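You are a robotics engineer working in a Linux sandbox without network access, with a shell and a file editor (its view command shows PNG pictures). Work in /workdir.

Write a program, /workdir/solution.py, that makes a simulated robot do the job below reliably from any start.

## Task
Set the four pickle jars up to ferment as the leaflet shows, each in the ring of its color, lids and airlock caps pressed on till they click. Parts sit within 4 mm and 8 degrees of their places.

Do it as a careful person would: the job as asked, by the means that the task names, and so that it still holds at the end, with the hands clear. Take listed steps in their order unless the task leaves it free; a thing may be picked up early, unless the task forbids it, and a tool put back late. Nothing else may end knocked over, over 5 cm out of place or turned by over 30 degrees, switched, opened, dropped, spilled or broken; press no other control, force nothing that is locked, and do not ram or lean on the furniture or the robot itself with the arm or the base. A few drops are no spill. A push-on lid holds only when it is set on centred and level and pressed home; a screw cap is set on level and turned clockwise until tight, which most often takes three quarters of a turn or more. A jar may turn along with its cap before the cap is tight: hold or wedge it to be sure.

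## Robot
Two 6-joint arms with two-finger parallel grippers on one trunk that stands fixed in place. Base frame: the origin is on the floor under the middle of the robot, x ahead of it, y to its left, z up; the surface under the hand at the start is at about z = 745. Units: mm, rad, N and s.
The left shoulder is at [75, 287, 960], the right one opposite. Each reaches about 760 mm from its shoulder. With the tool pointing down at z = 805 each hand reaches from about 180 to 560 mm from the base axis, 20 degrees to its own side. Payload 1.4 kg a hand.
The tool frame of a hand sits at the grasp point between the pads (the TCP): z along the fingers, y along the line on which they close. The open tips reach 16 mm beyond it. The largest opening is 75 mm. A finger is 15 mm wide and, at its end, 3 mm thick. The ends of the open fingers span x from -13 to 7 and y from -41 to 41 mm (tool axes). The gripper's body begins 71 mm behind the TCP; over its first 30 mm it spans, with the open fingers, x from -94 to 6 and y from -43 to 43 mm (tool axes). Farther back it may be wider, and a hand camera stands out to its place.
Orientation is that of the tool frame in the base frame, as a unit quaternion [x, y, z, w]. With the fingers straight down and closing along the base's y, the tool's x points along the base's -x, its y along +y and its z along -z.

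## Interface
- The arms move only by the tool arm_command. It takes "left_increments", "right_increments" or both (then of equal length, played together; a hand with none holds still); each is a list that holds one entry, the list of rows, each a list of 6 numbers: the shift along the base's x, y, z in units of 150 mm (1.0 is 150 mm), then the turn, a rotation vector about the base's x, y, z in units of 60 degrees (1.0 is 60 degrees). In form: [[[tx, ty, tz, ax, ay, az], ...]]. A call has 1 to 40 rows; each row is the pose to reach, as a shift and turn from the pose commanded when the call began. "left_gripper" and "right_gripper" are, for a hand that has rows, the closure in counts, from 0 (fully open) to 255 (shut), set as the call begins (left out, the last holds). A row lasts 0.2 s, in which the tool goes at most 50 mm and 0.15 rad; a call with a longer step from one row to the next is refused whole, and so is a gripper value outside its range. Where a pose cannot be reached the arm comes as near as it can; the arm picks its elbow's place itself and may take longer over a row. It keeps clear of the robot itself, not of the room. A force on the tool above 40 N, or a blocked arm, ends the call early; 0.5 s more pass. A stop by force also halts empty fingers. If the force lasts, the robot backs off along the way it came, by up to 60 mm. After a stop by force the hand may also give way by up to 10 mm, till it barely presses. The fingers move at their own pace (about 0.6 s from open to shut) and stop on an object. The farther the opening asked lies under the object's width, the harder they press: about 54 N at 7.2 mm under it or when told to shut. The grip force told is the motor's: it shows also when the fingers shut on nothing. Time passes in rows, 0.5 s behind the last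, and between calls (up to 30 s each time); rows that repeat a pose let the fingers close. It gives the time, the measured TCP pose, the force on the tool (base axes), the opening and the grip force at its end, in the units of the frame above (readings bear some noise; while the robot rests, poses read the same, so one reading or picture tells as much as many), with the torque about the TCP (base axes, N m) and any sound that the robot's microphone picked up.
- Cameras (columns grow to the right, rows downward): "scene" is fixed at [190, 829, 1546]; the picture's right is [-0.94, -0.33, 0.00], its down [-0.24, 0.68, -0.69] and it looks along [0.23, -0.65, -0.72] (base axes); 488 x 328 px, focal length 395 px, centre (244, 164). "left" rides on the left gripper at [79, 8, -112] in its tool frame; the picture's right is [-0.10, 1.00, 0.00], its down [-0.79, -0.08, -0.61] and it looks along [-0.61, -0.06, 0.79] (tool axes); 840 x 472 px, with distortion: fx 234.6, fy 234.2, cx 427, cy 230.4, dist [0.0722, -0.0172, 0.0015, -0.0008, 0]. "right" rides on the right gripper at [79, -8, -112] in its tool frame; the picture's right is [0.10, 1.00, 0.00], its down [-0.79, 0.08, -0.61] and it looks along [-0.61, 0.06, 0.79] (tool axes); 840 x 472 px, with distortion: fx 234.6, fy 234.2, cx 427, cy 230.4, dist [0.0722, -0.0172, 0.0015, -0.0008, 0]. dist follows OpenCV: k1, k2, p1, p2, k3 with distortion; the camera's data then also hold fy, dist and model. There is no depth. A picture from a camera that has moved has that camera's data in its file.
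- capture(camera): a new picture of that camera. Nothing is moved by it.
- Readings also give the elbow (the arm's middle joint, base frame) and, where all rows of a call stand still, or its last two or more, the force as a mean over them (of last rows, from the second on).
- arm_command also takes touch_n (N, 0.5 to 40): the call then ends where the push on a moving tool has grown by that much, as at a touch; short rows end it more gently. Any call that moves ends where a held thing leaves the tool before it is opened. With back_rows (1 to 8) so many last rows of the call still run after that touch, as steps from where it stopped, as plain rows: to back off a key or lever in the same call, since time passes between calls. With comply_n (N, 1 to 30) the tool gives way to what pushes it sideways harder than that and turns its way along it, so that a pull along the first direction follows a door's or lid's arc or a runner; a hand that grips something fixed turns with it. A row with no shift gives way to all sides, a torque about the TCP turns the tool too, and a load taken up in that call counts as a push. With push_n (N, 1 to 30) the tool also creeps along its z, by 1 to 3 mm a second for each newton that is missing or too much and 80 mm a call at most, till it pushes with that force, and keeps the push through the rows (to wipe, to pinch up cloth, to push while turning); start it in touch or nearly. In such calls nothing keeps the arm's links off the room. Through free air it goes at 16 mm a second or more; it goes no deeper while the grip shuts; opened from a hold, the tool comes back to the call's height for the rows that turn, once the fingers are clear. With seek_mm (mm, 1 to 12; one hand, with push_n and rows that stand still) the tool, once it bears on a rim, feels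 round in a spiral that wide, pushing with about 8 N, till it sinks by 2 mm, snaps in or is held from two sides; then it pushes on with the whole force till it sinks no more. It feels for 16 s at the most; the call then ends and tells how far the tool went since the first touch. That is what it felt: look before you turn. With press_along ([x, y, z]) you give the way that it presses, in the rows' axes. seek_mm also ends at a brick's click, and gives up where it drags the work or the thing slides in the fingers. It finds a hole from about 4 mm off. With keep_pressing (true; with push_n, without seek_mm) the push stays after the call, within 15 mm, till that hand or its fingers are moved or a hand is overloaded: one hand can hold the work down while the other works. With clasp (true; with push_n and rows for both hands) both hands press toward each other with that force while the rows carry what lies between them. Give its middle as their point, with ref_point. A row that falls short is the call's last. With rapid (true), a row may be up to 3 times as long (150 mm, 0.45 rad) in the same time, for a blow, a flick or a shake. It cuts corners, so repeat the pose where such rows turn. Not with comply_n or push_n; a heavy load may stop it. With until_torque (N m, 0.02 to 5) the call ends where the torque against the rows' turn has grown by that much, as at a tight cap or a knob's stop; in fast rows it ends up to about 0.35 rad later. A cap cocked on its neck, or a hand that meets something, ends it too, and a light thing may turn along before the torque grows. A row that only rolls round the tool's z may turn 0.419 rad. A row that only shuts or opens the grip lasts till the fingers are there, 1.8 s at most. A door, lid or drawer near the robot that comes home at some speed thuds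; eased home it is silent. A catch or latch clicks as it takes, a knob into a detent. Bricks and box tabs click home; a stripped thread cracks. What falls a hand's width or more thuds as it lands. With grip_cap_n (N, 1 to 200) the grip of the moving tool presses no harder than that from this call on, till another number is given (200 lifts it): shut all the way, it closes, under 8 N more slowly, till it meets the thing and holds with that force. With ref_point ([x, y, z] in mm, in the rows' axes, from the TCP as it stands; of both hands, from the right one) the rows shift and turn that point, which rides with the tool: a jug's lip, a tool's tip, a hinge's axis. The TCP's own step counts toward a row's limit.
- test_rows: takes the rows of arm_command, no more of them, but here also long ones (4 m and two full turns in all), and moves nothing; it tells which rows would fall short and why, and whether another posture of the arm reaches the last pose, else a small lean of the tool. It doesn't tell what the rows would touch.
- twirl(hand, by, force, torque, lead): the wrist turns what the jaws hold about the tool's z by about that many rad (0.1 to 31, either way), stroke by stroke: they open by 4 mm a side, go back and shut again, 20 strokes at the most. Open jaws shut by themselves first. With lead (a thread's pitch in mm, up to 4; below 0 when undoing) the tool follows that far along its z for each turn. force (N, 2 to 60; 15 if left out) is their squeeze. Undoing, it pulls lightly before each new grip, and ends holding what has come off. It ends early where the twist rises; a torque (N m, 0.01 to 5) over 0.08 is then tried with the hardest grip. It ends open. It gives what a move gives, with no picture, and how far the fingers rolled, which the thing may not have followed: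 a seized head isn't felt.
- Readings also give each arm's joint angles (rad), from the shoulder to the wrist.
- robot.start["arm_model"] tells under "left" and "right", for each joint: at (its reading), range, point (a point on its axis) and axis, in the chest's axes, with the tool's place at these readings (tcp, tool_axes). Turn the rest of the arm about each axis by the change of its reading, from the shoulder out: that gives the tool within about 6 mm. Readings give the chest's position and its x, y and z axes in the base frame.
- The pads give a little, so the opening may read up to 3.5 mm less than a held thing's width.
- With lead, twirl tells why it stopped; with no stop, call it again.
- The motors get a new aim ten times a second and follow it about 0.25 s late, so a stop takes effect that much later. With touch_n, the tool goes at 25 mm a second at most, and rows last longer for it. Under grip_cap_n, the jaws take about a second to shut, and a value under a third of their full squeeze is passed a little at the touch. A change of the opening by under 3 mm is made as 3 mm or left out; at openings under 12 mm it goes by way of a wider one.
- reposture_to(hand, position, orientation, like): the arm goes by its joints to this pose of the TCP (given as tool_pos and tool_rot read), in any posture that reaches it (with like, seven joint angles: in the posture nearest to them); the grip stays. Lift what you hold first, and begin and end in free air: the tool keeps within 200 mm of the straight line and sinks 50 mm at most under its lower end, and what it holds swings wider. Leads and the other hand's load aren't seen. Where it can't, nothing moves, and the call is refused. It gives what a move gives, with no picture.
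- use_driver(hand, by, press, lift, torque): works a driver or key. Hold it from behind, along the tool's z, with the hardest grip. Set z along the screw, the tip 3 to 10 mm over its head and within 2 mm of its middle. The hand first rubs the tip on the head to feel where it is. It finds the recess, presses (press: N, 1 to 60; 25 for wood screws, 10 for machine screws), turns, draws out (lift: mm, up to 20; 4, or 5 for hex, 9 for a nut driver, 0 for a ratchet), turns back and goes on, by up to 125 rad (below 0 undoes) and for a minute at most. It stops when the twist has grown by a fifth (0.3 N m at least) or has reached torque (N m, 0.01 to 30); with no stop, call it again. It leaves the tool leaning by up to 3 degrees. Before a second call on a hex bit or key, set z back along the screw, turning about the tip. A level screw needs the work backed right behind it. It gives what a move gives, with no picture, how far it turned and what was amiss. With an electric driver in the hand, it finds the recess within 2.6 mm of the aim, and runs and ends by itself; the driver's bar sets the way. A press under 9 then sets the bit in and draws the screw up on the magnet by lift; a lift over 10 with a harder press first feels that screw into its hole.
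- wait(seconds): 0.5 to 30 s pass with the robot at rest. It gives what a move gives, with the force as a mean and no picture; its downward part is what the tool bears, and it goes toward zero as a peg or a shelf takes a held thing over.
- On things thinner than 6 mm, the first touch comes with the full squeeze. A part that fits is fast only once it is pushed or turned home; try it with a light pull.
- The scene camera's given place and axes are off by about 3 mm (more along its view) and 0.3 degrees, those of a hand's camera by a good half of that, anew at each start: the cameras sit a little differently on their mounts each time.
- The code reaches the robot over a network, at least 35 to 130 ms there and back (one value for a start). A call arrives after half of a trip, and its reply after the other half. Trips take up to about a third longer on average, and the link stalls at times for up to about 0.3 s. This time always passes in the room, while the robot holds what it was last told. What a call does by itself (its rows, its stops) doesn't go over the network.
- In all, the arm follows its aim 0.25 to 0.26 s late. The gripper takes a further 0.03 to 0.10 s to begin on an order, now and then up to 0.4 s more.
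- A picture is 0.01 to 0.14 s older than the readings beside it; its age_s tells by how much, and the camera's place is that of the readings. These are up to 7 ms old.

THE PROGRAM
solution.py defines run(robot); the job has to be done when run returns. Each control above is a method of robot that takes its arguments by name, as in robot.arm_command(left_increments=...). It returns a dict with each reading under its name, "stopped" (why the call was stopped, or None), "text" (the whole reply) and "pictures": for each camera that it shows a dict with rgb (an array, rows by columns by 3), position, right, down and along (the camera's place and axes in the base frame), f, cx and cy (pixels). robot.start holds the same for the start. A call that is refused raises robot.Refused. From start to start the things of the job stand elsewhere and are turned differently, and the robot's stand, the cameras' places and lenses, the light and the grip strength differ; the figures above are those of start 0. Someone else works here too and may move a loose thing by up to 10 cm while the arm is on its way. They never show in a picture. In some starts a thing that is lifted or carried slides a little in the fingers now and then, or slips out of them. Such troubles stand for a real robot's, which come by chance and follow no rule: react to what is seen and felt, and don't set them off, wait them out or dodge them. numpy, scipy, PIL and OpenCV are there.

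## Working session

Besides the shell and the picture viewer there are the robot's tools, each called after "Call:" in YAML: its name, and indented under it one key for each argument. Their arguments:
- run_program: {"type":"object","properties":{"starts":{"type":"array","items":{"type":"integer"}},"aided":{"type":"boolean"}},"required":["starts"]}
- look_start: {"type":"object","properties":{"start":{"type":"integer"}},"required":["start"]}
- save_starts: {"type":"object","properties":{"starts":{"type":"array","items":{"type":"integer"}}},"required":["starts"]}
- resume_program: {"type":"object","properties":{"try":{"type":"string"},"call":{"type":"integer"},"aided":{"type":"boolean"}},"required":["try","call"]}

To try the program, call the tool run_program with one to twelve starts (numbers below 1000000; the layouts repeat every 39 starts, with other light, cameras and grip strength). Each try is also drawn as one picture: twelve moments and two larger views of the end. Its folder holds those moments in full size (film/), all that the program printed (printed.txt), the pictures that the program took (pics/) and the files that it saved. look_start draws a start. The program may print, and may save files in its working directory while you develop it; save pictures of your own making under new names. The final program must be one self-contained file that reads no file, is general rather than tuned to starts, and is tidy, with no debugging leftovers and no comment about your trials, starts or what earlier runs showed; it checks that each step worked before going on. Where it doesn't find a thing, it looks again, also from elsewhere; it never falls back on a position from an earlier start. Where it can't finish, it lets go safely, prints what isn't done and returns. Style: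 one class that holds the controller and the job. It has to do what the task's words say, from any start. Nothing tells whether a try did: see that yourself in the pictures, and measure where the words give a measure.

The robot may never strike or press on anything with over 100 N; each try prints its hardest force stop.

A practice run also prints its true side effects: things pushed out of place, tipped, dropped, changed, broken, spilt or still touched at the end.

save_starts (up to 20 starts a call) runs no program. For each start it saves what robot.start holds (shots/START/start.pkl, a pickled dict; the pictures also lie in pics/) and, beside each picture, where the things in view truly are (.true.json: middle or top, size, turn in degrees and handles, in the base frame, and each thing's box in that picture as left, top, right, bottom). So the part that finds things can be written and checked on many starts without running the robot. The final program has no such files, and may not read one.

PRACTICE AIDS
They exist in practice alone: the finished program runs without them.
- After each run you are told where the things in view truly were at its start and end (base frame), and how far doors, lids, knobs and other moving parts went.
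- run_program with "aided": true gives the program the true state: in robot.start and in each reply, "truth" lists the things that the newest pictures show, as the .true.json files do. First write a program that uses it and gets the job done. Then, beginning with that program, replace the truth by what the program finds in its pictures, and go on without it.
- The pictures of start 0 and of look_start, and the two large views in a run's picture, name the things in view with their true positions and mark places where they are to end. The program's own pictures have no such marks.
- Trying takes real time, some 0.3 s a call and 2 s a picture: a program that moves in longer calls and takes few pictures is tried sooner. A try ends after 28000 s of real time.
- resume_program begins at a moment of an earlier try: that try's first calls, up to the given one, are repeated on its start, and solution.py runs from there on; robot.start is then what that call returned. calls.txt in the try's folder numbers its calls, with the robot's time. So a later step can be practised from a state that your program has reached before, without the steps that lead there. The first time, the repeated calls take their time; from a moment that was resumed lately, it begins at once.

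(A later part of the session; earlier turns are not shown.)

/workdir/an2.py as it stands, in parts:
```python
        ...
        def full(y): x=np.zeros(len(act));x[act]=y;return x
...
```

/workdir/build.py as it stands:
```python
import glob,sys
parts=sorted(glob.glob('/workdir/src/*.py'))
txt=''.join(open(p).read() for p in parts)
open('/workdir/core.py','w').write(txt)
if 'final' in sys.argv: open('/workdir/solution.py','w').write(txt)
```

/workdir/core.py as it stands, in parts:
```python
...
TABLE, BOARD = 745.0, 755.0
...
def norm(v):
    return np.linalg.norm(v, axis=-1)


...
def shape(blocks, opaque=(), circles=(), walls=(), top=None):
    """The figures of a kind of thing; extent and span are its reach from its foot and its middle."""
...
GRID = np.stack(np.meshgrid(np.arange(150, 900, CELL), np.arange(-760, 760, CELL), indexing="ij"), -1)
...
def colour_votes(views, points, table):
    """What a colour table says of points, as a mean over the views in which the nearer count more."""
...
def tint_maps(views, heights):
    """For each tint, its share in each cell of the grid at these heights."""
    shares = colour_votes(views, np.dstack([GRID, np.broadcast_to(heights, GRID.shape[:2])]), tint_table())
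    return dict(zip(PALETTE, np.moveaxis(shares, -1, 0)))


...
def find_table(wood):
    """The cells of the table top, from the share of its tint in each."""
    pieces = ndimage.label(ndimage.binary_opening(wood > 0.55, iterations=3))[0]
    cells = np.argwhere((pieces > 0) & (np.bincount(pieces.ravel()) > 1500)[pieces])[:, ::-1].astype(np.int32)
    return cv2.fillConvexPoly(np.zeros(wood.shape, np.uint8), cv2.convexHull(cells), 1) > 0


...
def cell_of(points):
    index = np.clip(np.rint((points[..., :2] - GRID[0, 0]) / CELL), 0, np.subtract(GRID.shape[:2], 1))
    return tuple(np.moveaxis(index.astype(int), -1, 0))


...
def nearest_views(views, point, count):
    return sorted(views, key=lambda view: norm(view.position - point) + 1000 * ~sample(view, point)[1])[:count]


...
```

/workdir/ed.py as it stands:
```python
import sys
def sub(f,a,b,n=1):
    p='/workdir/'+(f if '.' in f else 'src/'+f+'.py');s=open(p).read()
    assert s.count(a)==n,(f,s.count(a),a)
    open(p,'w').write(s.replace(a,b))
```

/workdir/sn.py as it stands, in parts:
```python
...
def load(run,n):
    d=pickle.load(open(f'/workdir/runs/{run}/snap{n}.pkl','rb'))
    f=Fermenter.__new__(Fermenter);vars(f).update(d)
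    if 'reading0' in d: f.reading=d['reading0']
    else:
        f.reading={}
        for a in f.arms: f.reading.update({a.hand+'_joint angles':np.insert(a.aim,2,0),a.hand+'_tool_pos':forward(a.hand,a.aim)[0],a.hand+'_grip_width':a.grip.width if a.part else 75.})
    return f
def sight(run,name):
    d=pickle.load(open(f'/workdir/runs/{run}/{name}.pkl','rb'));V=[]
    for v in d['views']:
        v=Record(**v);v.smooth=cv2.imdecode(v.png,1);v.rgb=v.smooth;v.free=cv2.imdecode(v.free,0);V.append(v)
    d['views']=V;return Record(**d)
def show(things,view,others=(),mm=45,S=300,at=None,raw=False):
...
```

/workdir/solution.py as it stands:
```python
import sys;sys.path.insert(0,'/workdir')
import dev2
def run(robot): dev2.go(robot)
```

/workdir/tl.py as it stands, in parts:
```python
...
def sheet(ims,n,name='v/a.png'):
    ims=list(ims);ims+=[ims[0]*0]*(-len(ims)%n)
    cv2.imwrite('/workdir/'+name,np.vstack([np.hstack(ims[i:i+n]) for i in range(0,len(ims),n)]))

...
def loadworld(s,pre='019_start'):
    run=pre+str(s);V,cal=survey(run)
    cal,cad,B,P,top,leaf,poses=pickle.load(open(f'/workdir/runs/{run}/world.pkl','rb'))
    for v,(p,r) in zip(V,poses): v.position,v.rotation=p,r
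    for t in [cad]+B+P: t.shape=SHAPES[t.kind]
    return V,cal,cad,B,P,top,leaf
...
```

```bash
cd /workdir; grep WORLD runs/024_start57/log.txt | head -4; cat sn.py tl.py t37.py; ls runs/024_start57 | head -100 | tr '\n' ' '
```

```text
WORLD 48 n 19 caddy [461.9 122.  744.6] [0, 0, 0, 0] l(473,-59,768;0|72/83) l(586,-97,768;0|69/81) l(559,-189,768;0|71/79) l(468,-189,768;0|70/80) c(346,-161,761;0|97/80) c(329,-81,761;0|97/78) c(403,-127,761;0|90/76) c(440,-339,756;16|87/65) w(530,291,769;0|87/66) w(347,406,769;0|80/57) w(452,414,768;0|79/54) j(581,389,804;1|54/58) j(478,498,804;0|33/61) j(568,502,804;0|48/60) j(377,330,804;1|68/63) a(626,-347,775;0|71/65) a(350,-353,775;0|71/60) a(515,-331,775;0|72/58) a(390,-236,785;0|65/55)
WORLD 209 n 19 caddy [461.9 121.4 744.8] [1, 1, 1, 1] l(473,-59,768;0|72/83) l(586,-97,768;0|69/81) l(559,-189,768;0|71/79) l(468,-189,768;0|70/80) c(346,-161,761;0|97/80) c(329,-81,761;0|97/78) c(403,-127,761;0|90/76) c(440,-339,756;16|87/65) w(530,291,769;0|87/66) w(408,304,1088;13|80/57) w(452,414,768;0|79/54) a(626,-347,775;0|71/65) a(350,-353,775;0|71/60) a(515,-331,775;0|72/58) a(390,-236,785;0|65/55)
WORLD 314 n 19 caddy [461.9 121.9 745. ] [2, 2, 1, 2] l(473,-59,768;0|69/76) l(586,-96,768;0|71/74) l(559,-189,768;0|72/72) l(468,-189,768;0|70/71) c(403,-127,761;0|89/68) a(626,-347,775;2|71/60) a(515,-330,775;0|68/55) c(346,-161,761;1|93/69) c(329,-82,761;2|94/68) c(441,-339,756;17|88/58) a(350,-353,774;1|64/53) a(755,-17,758;97|79/47)
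WORLD 362 n 19 caddy [462.  121.7 745.2] [2, 2, 1, 2] l(473,-59,768;0|68/78) l(586,-96,768;1|70/76) l(559,-189,768;1|74/73) l(469,-188,768;0|78/70) c(403,-127,762;1|89/70) a(626,-346,775;1|70/62) a(515,-330,775;0|69/57) c(346,-162,761;1|95/70) c(330,-82,761;1|95/70) c(440,-339,756;17|91/60) a(350,-353,774;0|66/54) a(756,-17,758;97|79/48)
# offline: controller from a snapshot (angles = aims unless the reading was saved)
from tl import *
import core
def load(run,n):
    d=pickle.load(open(f'/workdir/runs/{run}/snap{n}.pkl','rb'))
    f=Fermenter.__new__(Fermenter);vars(f).update(d)
    if 'reading0' in d: f.reading=d['reading0']
    else:
        f.reading={}
        for a in f.arms: f.reading.update({a.hand+'_joint angles':np.insert(a.aim,2,0),a.hand+'_tool_pos':forward(a.hand,a.aim)[0],a.hand+'_grip_width':a.grip.width if a.part else 75.})
    return f
def sight(run,name):
    d=pickle.load(open(f'/workdir/runs/{run}/{name}.pkl','rb'));V=[]
    for v in d['views']:
        v=Record(**v);v.smooth=cv2.imdecode(v.png,1);v.rgb=v.smooth;v.free=cv2.imdecode(v.free,0);V.append(v)
    d['views']=V;return Record(**d)
def show(things,view,others=(),mm=45,S=300,at=None,raw=False):
    p=middle(things[0]) if at is None else at
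    uv,d=project(view,p);w=mm*view.focal[0]/max(d,1);k=S/(2*w)
    M=np.array([[k,0,S/2-k*uv[0]],[0,k,S/2-k*uv[1]]])
    im=cv2.warpAffine(view.smooth[...,::-1].copy(),M,(S,S),flags=cv2.INTER_CUBIC)
    for t,col in zip([] if raw else things,[(0,255,0),(255,255,0),(255,0,255)]*9):
        m=edge_marks(t,view,1,cover(t,view,list(others)))
        if m is not None:
            for u in m.pixels@M[:,:2].T+M[:,2]: cv2.circle(im,(int(u[0]*8),int(u[1]*8)),9,col,-1,cv2.LINE_AA,3)
    return im
# offline helpers
import pickle,time,sys
from core import *
np.set_printoptions(precision=2,suppress=True,linewidth=200)
def clear_of_hands(view):
    width, height = view.size
    pixels = np.mgrid[4:height:8, 4:width:8][::-1].reshape(2, -1).T
    rays = np.c_[unproject(view, pixels), np.ones(len(pixels))] @ view.rotation.T
    hidden = blocked(view.position, view.position + 900 * rays, view.hands).reshape(height // 8, -1)
    return np.uint8(cv2.resize(np.float32(hidden), (width, height)) < 0.02)
def mkview(l,lag=0.):
    p=l['pic'];h=l['h'];R=np.array([p['right'],p['down'],p['along']]).T;u,_,v=np.linalg.svd(R);R=u@v
    free=np.full(p['rgb'].shape[:2],255,np.uint8)
    poly=np.array([[350,180],[505,180],[640,305],[590,410],[560,472],[320,472],[285,410],[220,310]])
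    cv2.fillPoly(free,[poly],0)
    return Record(hand=h,q=np.delete(l['r'][h+'_joint angles'],2),lag=lag,rgb=p['rgb'],told=(np.array(p['position']),R),position=np.array(p['position']),rotation=R,focal=np.array([p['f'],p['fy']]),centre=np.array([p['cx'],p['cy']]),dist=np.array(p['dist']),free=free,opening=l['r'][h+'_grip_width'],reading=l['r'])
def loadviews(run):
    log=pickle.load(open(f'/workdir/runs/{run}/log.pkl','rb'));V=[];qc={}
    for l in log:
        if l['kind']=='move': qc[l['h']]=l['qc']
        else:
            v=mkview(l); v.lag=qc[l['h']]-v.q if l['h'] in qc else 0.; V.append(v)
    return V
def setposes(V,err,slack=None):
    for k,v in enumerate(V):
        v.position,v.rotation=camera_pose(v,err.reshape(2,-1)[int(v.hand=='right')])
        if slack is not None and k<len(slack): v.position=v.position+slack[k,:3];v.rotation=rot(slack[k,3:])@v.rotation
def prep(V):
    for v in V: v.size=np.array(v.rgb.shape[1::-1]);v.smooth=smoothed(v.rgb,np.ones(3));v.free=clear_of_hands(v)
    for h in SIDE:
        U=[v for v in V if v.hand==h];b=white_balance(U)
        for v in U: v.smooth=smoothed(v.rgb,b);v.balance=b
def thing(kind,centre,yaw=0,axis=UP):
    r=align(UP,unit(axis))@turn(2,np.radians(yaw))
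    return thing_at(kind,np.array(centre,float)-r[:,2]*SHAPES[kind].height/2,r)
def draw(things,view,box=None,s=4,col=(0,255,0)):
    pts=[outline(t,view.position)[0] for t in things];uv,d=project(view,np.vstack(pts));uv=uv[d>0]
    if box is None:
        c=project(view,middle(things[0]))[0];w=max(np.abs(project(view,pts[0])[0]-c).max()*1.25,12)
    else: c,w=box
    S=s if s>20 else int(2*w*s);k=S/(2*w)
    M=np.array([[-k,0,S/2+k*c[0]],[0,-k,S/2+k*c[1]]])
    im=cv2.warpAffine(view.rgb[...,::-1].copy(),M,(S,S),flags=cv2.INTER_CUBIC)
    for u in uv@M[:,:2].T+M[:,2]:
        if 0<=u[0]<S and 0<=u[1]<S: cv2.circle(im,(int(u[0]*8),int(u[1]*8)),8,col,-1,cv2.LINE_AA,3)
    return im
def sheet(ims,n,name='v/a.png'):
    ims=list(ims);ims+=[ims[0]*0]*(-len(ims)%n)
    cv2.imwrite('/workdir/'+name,np.vstack([np.hstack(ims[i:i+n]) for i in range(0,len(ims),n)]))

def survey(run):
    import os
    f=f'/workdir/runs/{run}/cal.pkl'
    if os.path.exists(f): V,cal=pickle.load(open(f,'rb'))
    else:
        V=pickle.load(open(f'/workdir/runs/{run}/views.pkl','rb'))
        for v in V: v.free=clear_of_hands(v)
        cal=calibrate(V);print(run,'median',cal.miss,len(cal.points))
        pickle.dump((V,cal),open(f,'wb'))
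    prep(V);return V,cal

def loadworld(s,pre='019_start'):
    run=pre+str(s);V,cal=survey(run)
    cal,cad,B,P,top,leaf,poses=pickle.load(open(f'/workdir/runs/{run}/world.pkl','rb'))
    for v,(p,r) in zip(V,poses): v.position,v.rotation=p,r
    for t in [cad]+B+P: t.shape=SHAPES[t.kind]
    return V,cal,cad,B,P,top,leaf
def truthmap(s,P):
    from truthlib import truth
    T=truth(int(s)%39)
    A=np.array([t['centre'] for t in T[1:]]);M=np.array([middle(p) for p in P]);j=norm(A[:,None]-M).argmin(1);ok=norm(A-M[j])<30
    z=A[:,0]+1j*A[:,1];w=M[j,0]+1j*M[j,1];c=np.polyfit(z[ok],w[ok],1)
    for t in T:
        u=np.polyval(c,t['centre'][0]+1j*t['centre'][1]);t['at']=np.array([u.real,u.imag,t['centre'][2]])
    return T
def crop(view,p,mm=45,S=160):
    uv,d=project(view,p)
    w=mm*view.focal[0]/max(d,1);k=S/(2*w)
    M=np.array([[-k,0,S/2+k*uv[0]],[0,-k,S/2+k*uv[1]]])
    return cv2.warpAffine(view.rgb[...,::-1].copy(),M,(S,S),flags=cv2.INTER_CUBIC)
def bestviews(V,p,n):
    return nearest_views(V,np.array(p),n)
from sn import *
run=sys.argv[1];ims=[[],[]]
for n in sys.argv[2:]:
    d=sight(run,'sight'+n.rstrip('r'))
    for k,v in enumerate(d.views): ims[k].append(show(d.focus,v,d.things,mm=36 if d.focus[0].kind!='jar' else 70,raw=n.endswith('r')))
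sheet(ims[0]+ims[1],len(ims[0]))
calls.txt film film.png log.txt pics printed.txt sight103.pkl sight106.pkl sight112.pkl sight115.pkl sight126.pkl sight129.pkl sight135.pkl sight138.pkl sight146.pkl sight149.pkl sight154.pkl sight157.pkl sight160.pkl sight165.pkl sight170.pkl sight175.pkl sight180.pkl sight214.pkl sight217.pkl sight222.pkl sight225.pkl sight233.pkl sight236.pkl sight239.pkl sight244.pkl sight247.pkl sight256.pkl sight259.pkl sight264.pkl sight51.pkl sight59.pkl sight62.pkl sight65.pkl sight71.pkl sight74.pkl sight82.pkl sight85.pkl sight91.pkl sight94.pkl snap0.pkl snap112.pkl snap121.pkl snap135.pkl snap141.pkl snap182.pkl snap209.pkl snap222.pkl snap228.pkl snap244.pkl snap250.pkl snap264.pkl snap314.pkl snap362.pkl snap410.pkl snap454.pkl snap48.pkl snap498.pkl snap54.pkl snap546.pkl snap594.pkl snap71.pkl snap77.pkl snap91.pkl snap97.pkl solution.py survey209.pkl survey314.pkl survey362.pkl survey410.pkl survey454.pkl survey48.pkl survey498.pkl survey546.pkl survey594.pkl 
```

```bash
cd /workdir; cat > t42.py <<'E'
from sn import *
run,n=sys.argv[1:3];p=np.array([float(x) for x in sys.argv[3:6]])
d=sight(run,'survey'+n)
V=nearest_views(d.views,p,8)
sheet([show(d.things,v,d.things,mm=70,S=250,at=p,raw=True) for v in V],4)
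print([ (t['name'],np.round(t['centre'])) for t in d.truth if norm(np.array(t['centre'])-p)<90])
print('area',d.area[cell_of(p)])
E
python3 t42.py 024_start57 48 353 510 768
```

```text
[('pickling weight', array([353., 510., 768.]))]
area False
```

View /workdir/v/a.png

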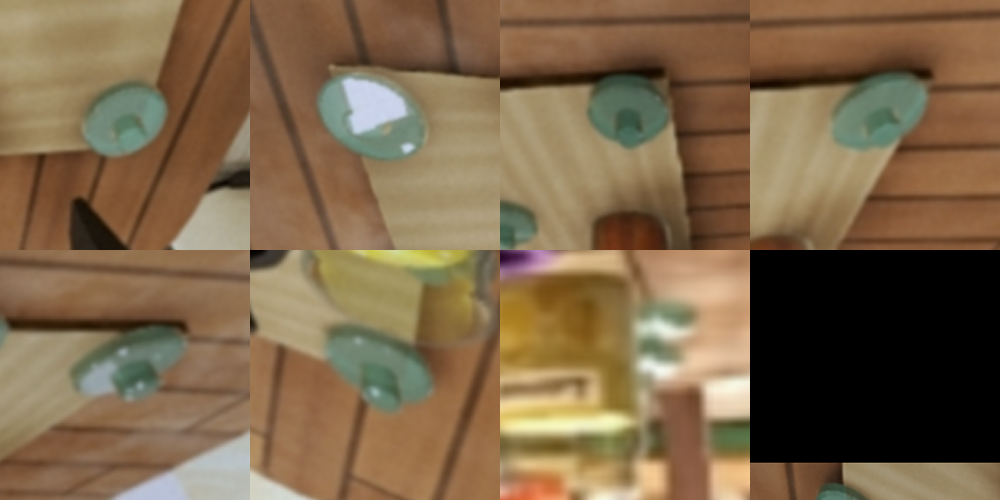

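```bash
cd /workdir; cat > t43.py <<'E'
from sn import *
ims=[]
for run in sys.argv[1:]:
    import glob
    n=min(int(f.split('survey')[1][:-4]) for f in glob.glob(f'runs/{run}/survey*.pkl'))
    d=sight(run,f'survey{n}')
    m=tint_maps(d.views,TABLE)
    rgb=colour_votes(d.views,np.dstack([GRID,np.full(GRID.shape[:2],TABLE)]),np.indices((64,64,64)).reshape(3,-1).T*4.+1.5)
    f=lambda a:np.uint8(np.clip(a,0,255))[::-1,::-1]
    ims+=[f(rgb[...,::-1]),f(np.dstack([m['table']*255]*3)),f(np.dstack([d.area*255.]*3))]
sheet(ims,3)
E
python3 t43.py 024_start57 024_start62 024_start43 024_start53 024_start72
```

```text
(no output)
```

View /workdir/v/a.png

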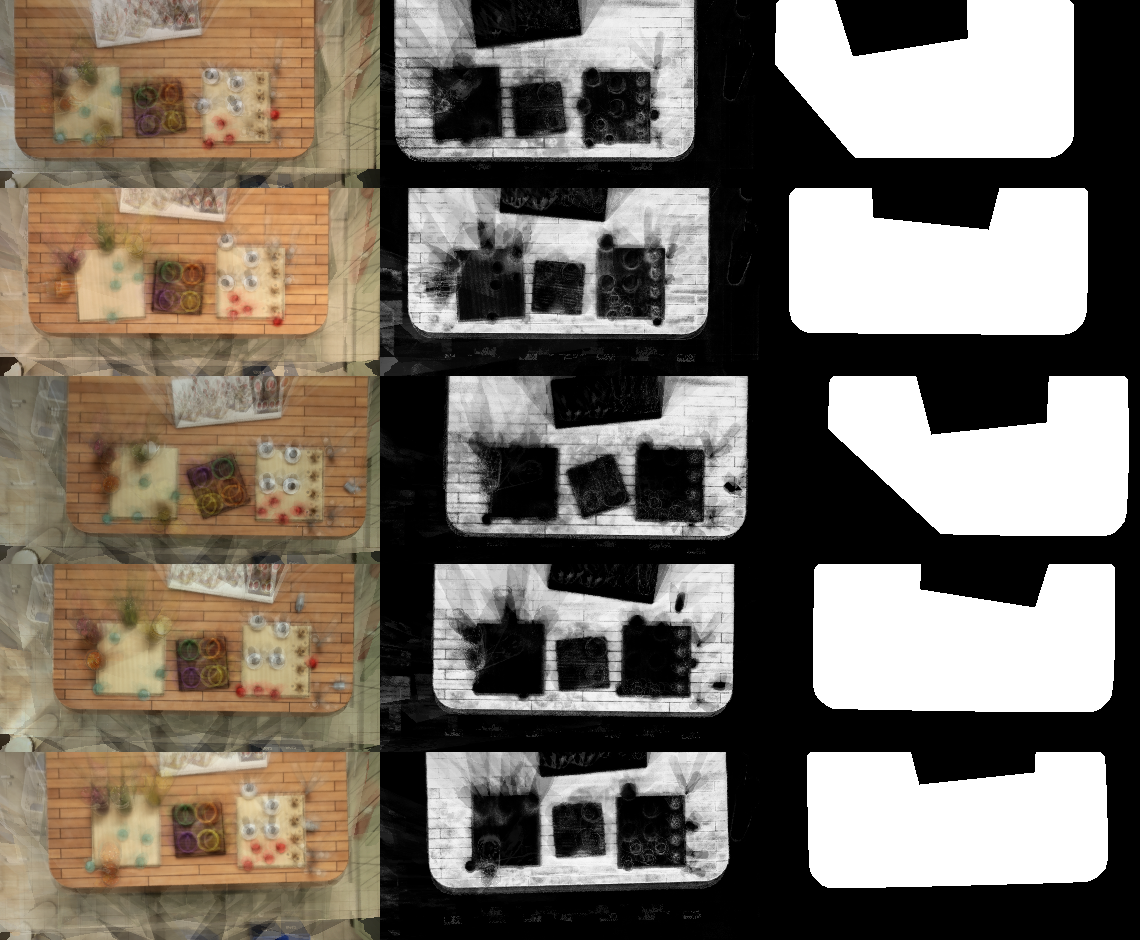

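```bash
cd /workdir; python3 - <<'E'
from ed import sub
sub('50_find','''    pieces = ndimage.label(ndimage.binary_opening(wood > 0.55, iterations=3))[0]
    cells = np.argwhere((pieces > 0) & (np.bincount(pieces.ravel()) > 1500)[pieces])[:, ::-1].astype(np.int32)
    return cv2.fillConvexPoly(np.zeros(wood.shape, np.uint8), cv2.convexHull(cells), 1) > 0
''','''    pieces = ndimage.label(ndimage.binary_opening(ndimage.gaussian_filter(wood, 1.5) > 0.5, iterations=2))[0]
    cells = np.argwhere((pieces > 0) & (np.bincount(pieces.ravel()) > 1500)[pieces])[:, ::-1].astype(np.int32)
    corners = np.int32(cv2.boxPoints(cv2.minAreaRect(cells)))
    return cv2.fillConvexPoly(np.zeros(wood.shape, np.uint8), corners, 1) > 0
''')
E
python3 build.py; cat > t43.py <<'E'
from sn import *
import glob
ims=[]
def go(V):
    m=tint_maps(V,TABLE)
    f=lambda a:np.uint8(np.clip(a,0,255))[::-1,::-1]
    top=find_table(m['table'])
    ims.append(f(np.dstack([m['table']*200,m['table']*200,m['table']*150+100*top])))
for run in '024_start57 024_start62 024_start43 024_start53 024_start72'.split():
    n=min(int(f.split('survey')[1][:-4]) for f in glob.glob(f'runs/{run}/survey*.pkl'))
    go(sight(run,f'survey{n}').views)
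for s in (4,7,14,16,22,23,27,32,33,37): go(loadworld(s)[0])
sheet(ims,3)
E
python3 t43.py; grep -v "push z" runs/024_start62/log.txt | cut -c1-230 | awk '/FETCH weight/{f=1} f' | head -75
```

```text
147 FETCH weight left [382.2 306.6 768.6] tilt 0 lean 37 w16 h31 gap 14.0 t=308 cpu=52
    sight 150 [ 0.3 -0.2  0. ] 0.5deg [51]
    down miss [ 0.4 -0.7  0.5] F [0.8 1.1 3.9] trim [-0.1 -7.8 -1.2 -4.4  4.2  2.7]
    width 14.2 grip [ 1.3 -1.   0.9]
153 DELIVER weight orange left lean 37 drop 7 gap 4.8
    load 158 [-0.  -1.3 -0.3] 1.4deg goal [-0.4 -0.6  0.4] off [-1.5 -1.4 35.2] tilt 1.2 [53, 60] ERR [ 0.2 -0.6  1.2]
    load 161 [-0.3  0.3  0.3] 1.3deg goal [0.  0.4 0.3] off [ 1.   0.5 40.1] tilt 1.3 [50, 60] ERR [ 0.2 -0.4  1.1]
    down miss [-0.3  0.9  1.6] F [ 0.8 -0.3  3.3] trim [ -1.7 -10.8   7.5  -7.3   0.3  -0.1]
    pressed True
    sits 166 True [49] [ 1.1  1.5 -1.7] 0.8deg
166 FETCH weight left [504.4 294.  768.5] tilt 0 lean 29 w16 h32 gap 14.0 t=344 cpu=54
    sight 169 [ 0.3 -0.7  0. ] 0.8deg [58]
    down miss [-1.  -0.1 -0.7] F [-1.   1.2  4.1] trim [-1.2 -8.2  0.3 -0.7  1.2  4.4]
    width 14.2 grip [-0.5 -0.2 -0.5]
172 DELIVER weight green left lean 29 drop 0 gap 2.7
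    load 177 [-0.3 -0.1  0.5] 0.7deg goal [-1.7 -0.2  0.2] off [-0.4 -0.2 37.1] tilt 1.1 [54, 53] ERR [-1.2 -0.1  3.1]
    down miss [ 1.4 -0.3  0.8] F [1.6 0.1 6.9] trim [-0.2 -6.2  1.2 -4.9  5.2  3.5]
    pressed True
    sits 182 True [51] [1.3 2.1 1.4] 1.1deg
182 FETCH weight left [533.1 205.  768.6] tilt 0 lean 13 w16 h33 gap 14.0 t=375 cpu=56
    sight 185 [-0.2 -0.5 -0. ] 0.5deg [61]
    down miss [-0.4  0.  -1.1] F [-1.1  1.2  3.4] trim [-0.6 -5.5 -4.4  3.   0.4 -1.2]
    width 14.2 grip [ 0.2  0.4 -1.3]
188 DELIVER weight yellow left lean 13 drop 0 gap 4.1
    load 194 [ 1.5 -1.1 -0.6] 2.1deg goal [-0.2 -0.6 -0. ] off [ 0.4  0.3 35.6] tilt 2.5 [59, 63] ERR [ 0.  -0.7  0.6]
    down miss [ 0.2 -1.7  2.3] F [ 9.1 -7.7  0. ] trim [  0.3 -11.4   6.4  -6.7   2.1   5. ]
    pressed True
    sits 199 False [37] [-2.3 -1.6 -0.5] 1.2deg
!! Setback: the weight does not show in its place
199 SURVEY 
    sits 249 True [44] [2.2 1.  1.4] 1.1deg
    sits 249 False [31] [0.8 1.  0.6] 0.2deg
    sits 249 True [51] [0.2 0.2 2. ] 0.7deg
    sits 249 True [54] [-0.4  0.4  0.7] 0.3deg
    sits 249 False [35] [-2.3 -1.2  0.3] 0.6deg
    sits 249 True [54] [-0.6  0.5  0.8] 1.0deg
WORLD 249 n 18 caddy [498.1  44.5 744.7] [2, 1, 1, 1] l(605,-245,768;1|70/67) c(393,-176,761;1|85/77) c(450,-182,761;0|92/76) c(410,-230,761;1|94/79) c(367,-351,758;24|98/69) w(575,283,769;1|65/61) a(621,-395,775;1|69/53) a(637,-3
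249 FETCH weight left [575.1 282.7 768.6] tilt 1 lean 37 w16 h31 gap 14.0 t=501 cpu=69
    sight 252 [-0.3  0.2 -0. ] 0.9deg [49]
    down miss [ 0.   1.6 -0.3] F [1.1 1.4 4.1] trim [ 0.  -5.2 -1.2 -4.6  6.2  0.3]
    width 14.5 grip [ 0.4  1.3 -0.2]
255 DELIVER weight orange left lean 37 drop 7 gap 4.0
    load 260 [0.5 1.2 0.5] 1.3deg goal [-0.2 -0.2  0.1] off [-1.2  1.2 37. ] tilt 1.0 [54, 57] ERR [-0.1 -0.5  2. ]
    load 263 [ 0.3 -0.4  0.1] 0.6deg goal [ 0.  -0.3  0.1] off [-0.8 -0.2 34.9] tilt 0.6 [56, 55] ERR [ 0.3 -0.1  1.9]
    down miss [ 4.  -2.4 19.1] F [ 4.2 -3.  10.3] trim [ -1.6 -11.6   0.4  -5.7   3.3   4.6]
    pressed False
    load 268 [-0.1  0.1  0.2] 1.8deg goal [-0.  -0.1  0. ] off [-0.   1.2 41.1] tilt 1.9 [50, 55] ERR [ 1.3 -0.1  2.1]
    down miss [ 4.7 -3.7 19.6] F [ 3.5 -1.8 10.2] trim [ -1.4 -11.7   3.2  -9.    0.3   3.7]
    pressed False
    load 273 [-0.7  0.1 -0.6] 1.4deg goal [-0.2  0.4  0.1] off [-0.3 -1.2 42.4] tilt 1.1 [46, 56] ERR [-0.1 -0.3  1.4]
    down miss [ 4.9 -3.8 19.1] F [ 1.6 -1.3  9.1] trim [ -1.1  -9.6   6.6 -11.1   2.4  -0.1]
    pressed False
    load 278 [0.2 0.6 0.5] 2.5deg goal [-0.1  0.5  0.2] off [ 1.   1.  41.2] tilt 2.3 [43, 55] ERR [ 1.  -0.5  1.2]
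    down miss [ 6.9 -4.9 19.4] F [ 2.5 -1.   9.9] trim [-0.2 -7.7  4.4 -8.1  1.9 -1.2]
    pressed False
    load 283 [-0.6 -0.4 -0.3] 1.9deg goal [-0.1  0.2  0.1] off [-0.7  0.3 38.8] tilt 1.8 [41, 56] ERR [ 0.4 -2.1  0.8]
    down miss [ 5.6 -4.4 18.9] F [-0.3  1.3  7.5] trim [ 0.  -5.4 -2.9 -1.   1.5  1. ]
    pressed False
    load 288 [0.5 1.2 0.6] 1.1deg goal [-0.3 -0.1  0.1] off [ 0.5  1.  40.1] tilt 1.1 [41, 53] ERR [ 0.6 -0.3  1.1]
    down miss [ 7.2 -3.5 19.7] F [1.4 0.  9.1] trim [ 0.5 -8.3  2.6 -6.5  4.6  0.6]
    pressed False
    load 293 [-0.4  0.7  0.1] 0.6deg goal [-0.1  0.3  0.1] off [-1.   0.6 37.9] tilt 0.9 [36, 54] ERR [ 1.2 -0.5  1.9]
!! Setback: the weight does not show where it was
293 SURVEY 
    sits 320 True [42] [2.2 2.3 1.3] 0.6deg
    sits 320 True [52] [ 0.2 -0.3  1.1] 0.4deg
    sits 320 True [58] [-0.8  1.3  0.5] 0.8deg
    sits 320 True [51] [-0.2  1.7 -0.2] 0.4deg
WORLD 320 n 18 caddy [498.1  44.2 744.8] [2, 1, 1, 1] l(605,-245,768;1|70/67) c(393,-176,761;1|85/77) c(450,-182,761;0|92/76) c(410,-230,761;1|94/79) c(367,-351,758;24|98/69) w(406,300,1088;7|65/61) a(621,-395,775;1|69/53) a(637,-
320 PUT DOWN
    down miss [4.4 1.6 1.8] F [-1.1  1.5  6.2] trim [0. 0. 0. 0. 0. 0.]
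!! Setback: the weight has to be taken anew
324 SURVEY 
    sits 373 True [47] [3.  0.3 0.8] 0.2deg
    sits 373 True [54] [ 0.8  0.1 -0.6] 1.8deg
```

View /workdir/v/a.png

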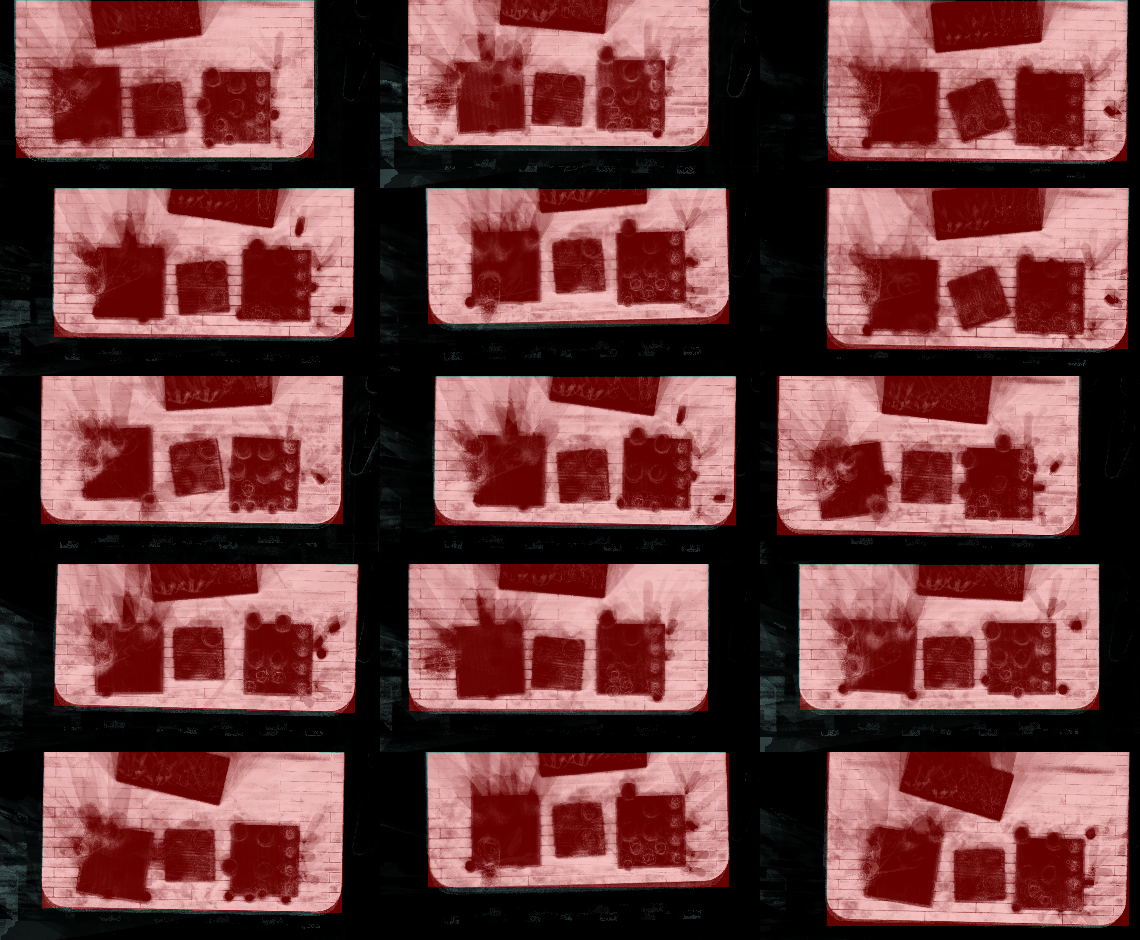

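```bash
cd /workdir; for s in 43 72 53; do echo == $s; grep -n -B4 '^!! Setback' runs/024_start$s/log.txt | grep -v "sits.*True" | grep -v WORLD| grep -v '^--'| cut -c1-190 | head -42; done
```

```text
== 43
25-    pressed True
27-92 FETCH jar left [342.2  97.6 804.7] tilt 0 lean 13 w60 h60 gap 14.0 t=191 cpu=46
28-    sight 95 [0.1 0.1 0.3] 0.8deg [58]
29:!! Setback: the weight does not show where it was
41-    down miss [-0.2 -0.1  0.1] F [ 0.8 -0.6  4.9] trim [ 2.  -8.3  2.6 -2.   1.8  4.3]
42-      push z-0.1 F [ 2.6 -0.3  6.2] xy [-0.3 -0.1] tilt 0.4
43-    pressed True
45:!! Setback: no jar is to be seen within reach
51:!! Setback: no jar is to be seen within reach
57:!! Setback: no jar is to be seen within reach
110-    load 414 [ 0.3  0.5 -0.4] 0.2deg goal [-0.2 -0.   0.1] off [ 0.2  0.6 38.8] tilt 0.4 [54, 58] ERR [ 0.1 -0.3  0.8]
111-    down miss [-0.2 -1.2 -0.4] F [ 1.5 -0.1  3.5] trim [-1.6 -4.5  1.1 -4.2 -2.4  4.5]
112-    pressed True
114:!! Setback: no weight is to be seen within reach
119-    sits 469 False [38] [ 1.2 -1.6  1.4] 0.4deg
123:!! Setback: no weight is to be seen within reach
130:!! Setback: no weight is to be seen within reach
137:!! Setback: no weight is to be seen within reach
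144:!! Setback: no weight is to be seen within reach
151:!! Setback: no weight is to be seen within reach
158:!! Setback: no weight is to be seen within reach
165:!! Setback: no weight is to be seen within reach
== 72
1-0 SURVEY 
3-48 FETCH jar right [416.8 313.2 800.5] tilt 17 lean 53 w60 h61 gap 14.0 t=78 cpu=39
4:!! Setback: the right arm has no free way
5-50 SURVEY 
7-98 FETCH jar right [417.6 313.1 800.2] tilt 17 lean 53 w60 h61 gap 14.0 t=190 cpu=48
8:!! Setback: the right arm has no free way
15-    down miss [-0.1 -0.6  1.1] F [-0.2  1.8  4.4] trim [ 1.  -6.4  3.6 -8.9  2.6 -4.6]
16-    width 58.5 grip [-0.7  1.4  1.2]
17-159 PUT DOWN
18-    down miss [ 0.2  0.  -0.7] F [-1.2 -0.7  6.1] trim [0. 0. 0. 0. 0. 0.]
19:!! Setback: the jar has to be taken anew
33-    pressed True
35-237 FETCH jar left [666.9 255.1 804.7] tilt 5 lean 45 w60 h61 gap 13.3 t=447 cpu=66
36-    sight 240 [0. 0. 0.] 0.0deg [55]
37:!! Setback: the jar does not show where it was
196-    pressed True
198-589 FETCH airlock right [ 487.3 -490.9  774.9] tilt 1 lean 45 w30 h44 gap 14.0 t=1077 cpu=94
199-    sight 592 [0. 0. 0.] 0.0deg [41]
200:!! Setback: the airlock does not show where it was
261-    down miss [ 0.4  0.2 -1.1] F [ 1.2 -1.9  4.1] trim [-1.2  0.8 -3.6 -9.3 -3.1 -1.4]
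262-    width 34.2 grip [ 0.7  1.7 -1. ]
263-726 DELIVER cap orange right lean 45 drop 0 gap 7.6
264-    load 731 [ 3.5  2.9 -1.1] 1.4deg goal [-1.7  0.4  0.1] off [ 3.3  2.6 12.6] tilt 1.4 [37, 45] ?
265:!! Setback: the cap does not show where it was
== 53
64-168 FETCH weight left [402.2 361.5 768.5] tilt 0 lean 29 w16 h32 gap 14.0 t=334 cpu=55
65-    sight 171 [ 0.1 -0.3  0. ] 0.8deg [68]
66-    down miss [-0.5 -0.2  1.3] F [0.4 1.4 3.3] trim [  2.7 -10.6  -1.   -2.3  -0.9   7.4]
67-    EXTRA 174 {'stopped': 'stopped in row 7 (left hand): the held thing left the tool; the commanded pose is now the measured one'}
68:!! Setback: the weight has slipped out of the left hand
200-      push z-0.1 F [ 0.6 -0.8  3. ] xy [0.3 1.2] tilt 1.0
201-      push z+0.2 F [1.2 0.3 2.8] xy [0.8 1.1] tilt 1.4
202-    pressed True
204:!! Setback: no airlock is to be seen within reach
211:!! Setback: no airlock is to be seen within reach
220-    down miss [-1.5 -0.4  0. ] F [0.7 0.5 3.3] trim [  0.3  -7.9   2.8 -12.2   7.7   0.1]
221-    width 7.8 grip [ 0.5  1.3 -0.1]
222-539 PUT DOWN
223-    down miss [ 1.  -0.1 -0.7] F [-1.5 -1.2  6.6] trim [0. 0. 0. 0. 0. 0.]
224:!! Setback: the airlock has to be taken anew
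```

```bash
cd /workdir; sed -n '2p;27,62p' runs/024_start43/log.txt | grep -v "sits.*True" | cut -c1-640; echo; sed -n '2,40p' runs/024_start72/log.txt | grep -v "sits.*True"| cut -c1-600; python3 - <<'E'
import pickle,glob
for run,ns in (('024_start72',(48,98,240)),('024_start43',(48,))):
  for f in sorted(glob.glob(f'runs/{run}/survey*.pkl'),key=lambda f:int(f.split('survey')[1][:-4]))[:5]:
    import core
    d=pickle.load(open(f,'rb'));print(f,[(t['name'][:8],[round(x) for x in t['centre']]) for t in d['truth'] if 'jar' in t['name'] and 'lid' not in t['name'] or 'weight' in t['name']])
E
```

```text
WORLD 48 n 17 caddy [ 457.7 -116.3  744.7] [0, 0, 0, 0] l(460,-399,768;0|73/79) l(461,-309,768;0|73/79) l(594,-302,768;0|69/77) l(575,-405,768;0|68/76) c(356,-287,761;0|94/80) c(396,-336,761;0|92/80) c(360,-440,761;0|95/78) c(333,-373,761;0|96/77) w(417,59,769;0|82/58) w(468,182,769;0|79/56) j(569,186,804;0|57/59) j(579,335,800;19|58/48) j(342,98,805;0|82/58) a(304,-482,775;0|61/57) a(578,-565,775;0|57/57) a(445,-644,760;90|70/52) a(334,-563,775;0|56/56)
92 FETCH jar left [342.2  97.6 804.7] tilt 0 lean 13 w60 h60 gap 14.0 t=191 cpu=46
    sight 95 [0.1 0.1 0.3] 0.8deg [58]
!! Setback: the weight does not show where it was
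95 SURVEY 
WORLD 145 n 16 caddy [ 457.4 -116.8  744.7] [1, 0, 1, 0] a(334,-563,775;2|59/50) l(592,-302,768;1|68/61) l(459,-398,767;1|75/56) l(460,-309,769;2|71/57) l(574,-404,768;2|71/53) c(331,-374,762;2|93/60) c(395,-337,762;1|88/61) c(355,-288,762;1|88/58) c(359,-439,761;2|90/56) w(468,182,771;2|78/44) w(417,58,770;1|78/43) j(342,98,806;0|80/48) a(446,-641,761;91|71/46) a(302,-483,776;2|64/46)
145 FETCH jar right [341.8  98.  805.6] tilt 0 lean 13 w60 h60 gap 14.0 t=281 cpu=68
    sight 148 [ 0.5 -0.3 -0.2] 0.3deg [56]
    down miss [0.6 0.4 5.3] F [ 1.  -0.6  3. ] trim [  0.8 -22.   10.1  -3.3   1.    2.2]
    width 59.0 grip [-0.8 -1.2 -2.6]
152 DELIVER jar yellow right lean 13 drop 0 gap 14.0
    load 157 [ 0.4  0.1 -1.6] 0.6deg goal [0.4 1.  0.1] off [-0.7 -2.4 23.4] tilt 0.9 [55, 66] ERR [-0.6  1.2  0.9]
    load 160 [ 0.6  1.4 -1.7] 0.7deg goal [ 0.2  0.5 -0.1] off [ 0.7  0.3 27. ] tilt 0.6 [54, 69] ERR [ 0.8  1.7 -0.5]
    down miss [-0.2 -0.1  0.1] F [ 0.8 -0.6  4.9] trim [ 2.  -8.3  2.6 -2.   1.8  4.3]
      push z-0.1 F [ 2.6 -0.3  6.2] xy [-0.3 -0.1] tilt 0.4
    pressed True
!! Setback: no jar is to be seen within reach
166 SURVEY 
WORLD 216 n 17 caddy [ 457.9 -116.6  744.7] [1, 0, 1, 1] l(593,-301,768;1|70/58) l(460,-399,768;0|71/58) l(575,-404,770;1|70/52) c(331,-374,762;3|91/59) c(394,-337,762;1|88/66) c(354,-288,762;0|89/65) c(357,-439,761;1|88/57) w(469,181,770;2|80/49) w(417,57,770;0|82/53) a(302,-483,775;2|64/49) l(461,-309,770;2|69/51) a(332,-564,773;0|58/50) a(445,-646,756;88|63/46) a(574,-565,775;1|53/44)
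!! Setback: no jar is to be seen within reach
216 SURVEY 
WORLD 262 n 17 caddy [ 458.1 -116.7  745.1] [1, 0, 1, 1] l(460,-399,768;1|76/51) c(332,-373,760;0|92/56) c(360,-440,761;3|89/56) a(304,-482,774;2|63/48) l(460,-309,769;2|69/47) a(333,-563,773;1|59/48) a(445,-644,756;89|66/47) a(576,-565,775;0|58/44) l(593,-301,768;1|66/54) l(576,-405,768;3|69/48) c(394,-337,762;3|86/56) c(355,-287,762;2|89/54) w(417,59,771;1|78/46) w(470,181,771;1|76/43)
!! Setback: no jar is to be seen within reach
262 SURVEY 
WORLD 308 n 18 caddy [ 457.5 -117.1  744.7] [1, 0, 1, 1] l(461,-398,769;1|73/51) c(333,-373,760;1|90/52) a(304,-483,774;2|63/48) l(461,-308,768;1|72/53) a(576,-565,776;1|52/46) l(594,-301,769;1|70/55) l(577,-404,769;4|67/51) c(395,-337,760;2|87/61) c(356,-287,760;1|85/60) w(417,57,770;2|82/49) c(360,-439,760;2|85/50) w(468,182,769;1|86/53) j(464,308,805;0|53/51) a(448,-645,759;90|67/46) a(332,-562,773;2|54/45)

WORLD 48 n 20 caddy [583.8 -38.4 744.6] [0, 0, 0, 0] l(576,-325,768;0|76/74) l(574,-235,768;0|76/73) l(667,-323,767;1|71/72) l(733,-236,764;12|63/67) c(513,-361,761;0|93/79) c(510,-265,761;0|92/78) c(447,-233,761;0|93/78) c(471,-314,761;0|92/78) w(544,173,768;0|82/63) w(563,264,768;0|82/62) w(457,196,769;0|81/62) w(441,397,766;24|89/59) j(667,255,805;5|59/57) j(417,313,800;17|56/56) j(668,346,804;1|56/57) j(700,143,804;0|80/63) a(734,-468,775;0|76/59) a(488,-491,775;0|75/56) a(593,-489,761;74|84/53) a(429,-482,775;0|72/54)
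48 FETCH jar right [416.8 313.2 800.5] tilt 17 lean 53 w60 h61 gap 14.0 t=78 cpu=39
!! Setback: the right arm has no free way
50 SURVEY 
WORLD 98 n 20 caddy [583.6 -38.5 744.5] [0, 0, 0, 0] l(577,-325,767;0|74/71) l(574,-235,767;1|73/70) l(667,-323,767;1|70/66) l(733,-236,764;12|60/65) c(513,-361,761;1|91/73) c(509,-265,761;0|91/73) c(447,-233,761;1|92/73) c(471,-314,761;0|91/70) w(544,173,769;0|80/58) w(563,264,769;1|82/61) w(457,196,769;1|81/61) w(441,397,766;24|79/57) j(667,255,804;5|59/53) j(418,313,800;17|52/54) j(700,143,805;0|80/59) a(734,-468,774;1|75/56) a(487,-491,775;0|74/54) a(593,-489,761;74|86/49) a(429,-482,775;0|70/54) j(669,347,804;2|55/52)
98 FETCH jar right [417.6 313.1 800.2] tilt 17 lean 53 w60 h61 gap 14.0 t=190 cpu=48
!! Setback: the right arm has no free way
100 SURVEY 
WORLD 148 n 20 caddy [583.6 -38.4 745. ] [0, 0, 0, 0] l(576,-325,769;1|75/63) l(574,-235,768;1|77/68) l(666,-323,768;1|70/63) l(732,-236,764;12|58/62) c(512,-361,761;1|92/68) c(509,-264,762;0|92/73) c(447,-233,762;1|93/71) c(471,-314,762;1|91/71) w(544,173,769;0|82/62) w(563,264,769;2|83/57) w(457,196,769;1|77/62) w(441,397,768;24|87/55) j(667,256,805;5|55/56) j(417,314,801;17|49/53) j(700,143,805;1|78/61) a(734,-467,775;1|74/54) a(487,-490,776;0|74/52) a(592,-489,762;73|83/47) a(429,-481,775;1|72/53) j(668,346,805;1|55/48)
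148 FETCH jar right [417.  313.5 800.8] tilt 17 lean 61 w60 h61 gap 14.0 t=274 cpu=55
    sight 152 [-0.5 -2.1 -0.6] 0.4deg [57]
    sight 154 [ 2.7  0.9 -0.4] 1.2deg [57]
    sight 156 [ 1.1  0.2 -0.2] 0.5deg [56]
    down miss [-0.1 -0.6  1.1] F [-0.2  1.8  4.4] trim [ 1.  -6.4  3.6 -8.9  2.6 -4.6]
    width 58.5 grip [-0.7  1.4  1.2]
159 PUT DOWN
    down miss [ 0.2  0.  -0.7] F [-1.2 -0.7  6.1] trim [0. 0. 0. 0. 0. 0.]
!! Setback: the jar has to be taken anew
163 SURVEY 
WORLD 212 n 20 caddy [583.8 -38.5 745. ] [0, 0, 0, 0] l(576,-325,768;1|75/68) l(574,-235,768;0|76/68) l(666,-322,768;1|73/64) l(733,-236,764;11|62/63) c(512,-360,762;1|93/68) c(509,-265,761;0|93/71) c(447,-234,761;2|93/70) c(471,-314,761;1|88/69) w(543,173,769;1|75/61) w(563,264,769;2|83/58) w(457,195,769;1|83/67) w(441,396,767;24|89/55) j(667,255,805;5|56/55) j(699,142,805;1|85/58) a(734,-468,775;1|75/51) a(487,-491,776;0|72/53) a(593,-488,762;73|85/45) a(429,-482,776;1|75/50) j(668,346,805;0|57/54) j(423,-125,795;1|63/54)
212 FETCH jar right [ 422.7 -124.8  795.4] tilt 1 lean 45 w60 h61 gap 14.0 t=399 cpu=64
    sight 215 [-2.4 -1.2 -0. ] 1.0deg [58]
    sight 217 [-0.5 -0.2  0.1] 0.4deg [58]
    down miss [-2.7 -0.1 -1.2] F [ 1.8 -0.2  4.8] trim [-2.4 -3.6  2.6 -8.5 -6.1 -2.6]
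    width 59.5 grip [-2.6  0.8 -0.9]
220 DELIVER jar orange right lean 45 drop 0 gap 14.0
    load 225 [ 1.4  1.9 -0.8] 0.2deg goal [-0.9 -0.4 -0.1] off [-5.3  0.7 19.3] tilt 1.5 [53, 52] ERR [0.5 1.2 0.8]
    load 228 [ 1.   1.5 -0.8] 0.1deg goal [-0.2  0.1 -0.1] off [ 1.6  0.1 25.3] tilt 0.2 [54, 59] ERR [ 2.3  2.1 -0.2]
    load 231 [ 0.  -0.3  0.1] 0.5deg goal [-0.2 -0.1 -0.2] off [ 0.4 -0.1 28.3] tilt 0.6 [51, 59] ERR [2.9 2.3 0.8]
    down miss [1.1 1.4 0.5] F [ 1.3 -0.2  1.9] trim [ -1.7  -7.3  -7.2 -17.   -5.2  -0.2]
      push z+0.2 F [-2.8 -1.4  3.2] xy [2.  1.6] tilt 0.6
    pressed True
237 FETCH jar left [666.9 255.1 804.7] tilt 5 lean 45 w60 h61 gap 13.3 t=447 cpu=66
    sight 240 [0. 0. 0.] 0.0deg [55]
!! Setback: the jar does not show where it was
240 SURVEY 
WORLD 290 n 20 caddy [583.4 -38.6 745. ] [0, 1, 0, 0] l(576,-325,769;0|75/62) l(574,-235,769;0|77/66) l(666,-323,768;1|71/62) l(733,-236,764;10|61/60) c(512,-361,761;1|93/66) c(509,-265,762;0|90/68) c(446,-233,762;3|93/67) c(471,-314,761;1|92/69) w(543,173,770;1|82/59) w(563,264,769;2|84/61) w(456,196,770;1|84/64) w(441,396,767;24|87/59) j(667,255,805;5|57/53) j(699,143,805;0|79/58) a(734,-468,775;1|73/49) a(487,-491,775;1|73/53) a(593,-487,762;73|85/47) a(429,-481,775;1|70/53) j(667,346,805;1|55/52)
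runs/024_start72/survey48.pkl [('cucumber', [678, 237, 804]), ('pickling', [572, 248, 768]), ('carrot p', [428, 301, 800]), ('pickling', [551, 158, 768]), ('cabbage ', [679, 327, 804]), ('pickling', [454, 384, 765]), ('lemon pi', [705, 123, 804]), ('pickling', [464, 183, 768])]
runs/024_start72/survey98.pkl [('cucumber', [678, 237, 804]), ('pickling', [572, 248, 768]), ('carrot p', [428, 301, 800]), ('pickling', [551, 158, 768]), ('cabbage ', [679, 327, 804]), ('pickling', [454, 384, 765]), ('lemon pi', [705, 123, 804]), ('pickling', [464, 183, 768])]
runs/024_start72/survey148.pkl [('cucumber', [678, 237, 804]), ('pickling', [572, 248, 768]), ('carrot p', [428, 301, 800]), ('pickling', [551, 158, 768]), ('cabbage ', [679, 327, 804]), ('pickling', [454, 384, 765]), ('lemon pi', [705, 123, 804]), ('pickling', [464, 183, 768])]
runs/024_start72/survey212.pkl [('cucumber', [678, 237, 804]), ('pickling', [572, 248, 768]), ('carrot p', [422, -136, 794]), ('pickling', [551, 158, 768]), ('cabbage ', [679, 327, 804]), ('pickling', [454, 384, 765]), ('lemon pi', [705, 123, 804]), ('pickling', [464, 183, 768])]
runs/024_start72/survey290.pkl [('cucumber', [678, 237, 804]), ('pickling', [572, 248, 768]), ('carrot p', [638, -101, 809]), ('pickling', [551, 158, 768]), ('cabbage ', [679, 327, 804]), ('pickling', [454, 384, 765]), ('lemon pi', [705, 123, 804]), ('pickling', [464, 183, 768])]
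runs/024_start43/survey48.pkl [('cucumber', [570, 196, 804]), ('pickling', [470, 190, 768]), ('carrot p', [464, 315, 804]), ('pickling', [421, 66, 768]), ('cabbage ', [578, 343, 800]), ('pickling', [328, 335, 765]), ('lemon pi', [346, 104, 804])]
runs/024_start43/survey145.pkl [('cucumber', [529, -138, 809]), ('pickling', [470, 190, 768]), ('carrot p', [464, 315, 804]), ('pickling', [421, 66, 768]), ('cabbage ', [494, -44, 809]), ('pickling', [328, 335, 765]), ('lemon pi', [346, 104, 804])]
runs/024_start43/survey216.pkl [('cucumber', [529, -138, 809]), ('pickling', [470, 190, 768]), ('carrot p', [464, 315, 804]), ('pickling', [421, 66, 768]), ('cabbage ', [494, -44, 809]), ('pickling', [328, 335, 765]), ('lemon pi', [399, -79, 809])]
runs/024_start43/survey262.pkl [('cucumber', [529, -138, 809]), ('pickling', [470, 190, 768]), ('carrot p', [464, 315, 804]), ('pickling', [421, 66, 768]), ('cabbage ', [494, -44, 809]), ('pickling', [328, 335, 765]), ('lemon pi', [399, -79, 809])]
runs/024_start43/survey308.pkl [('cucumber', [529, -138, 809]), ('pickling', [470, 190, 768]), ('carrot p', [464, 315, 804]), ('pickling', [421, 66, 768]), ('cabbage ', [494, -44, 809]), ('pickling', [328, 335, 765]), ('lemon pi', [399, -79, 809])]
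```

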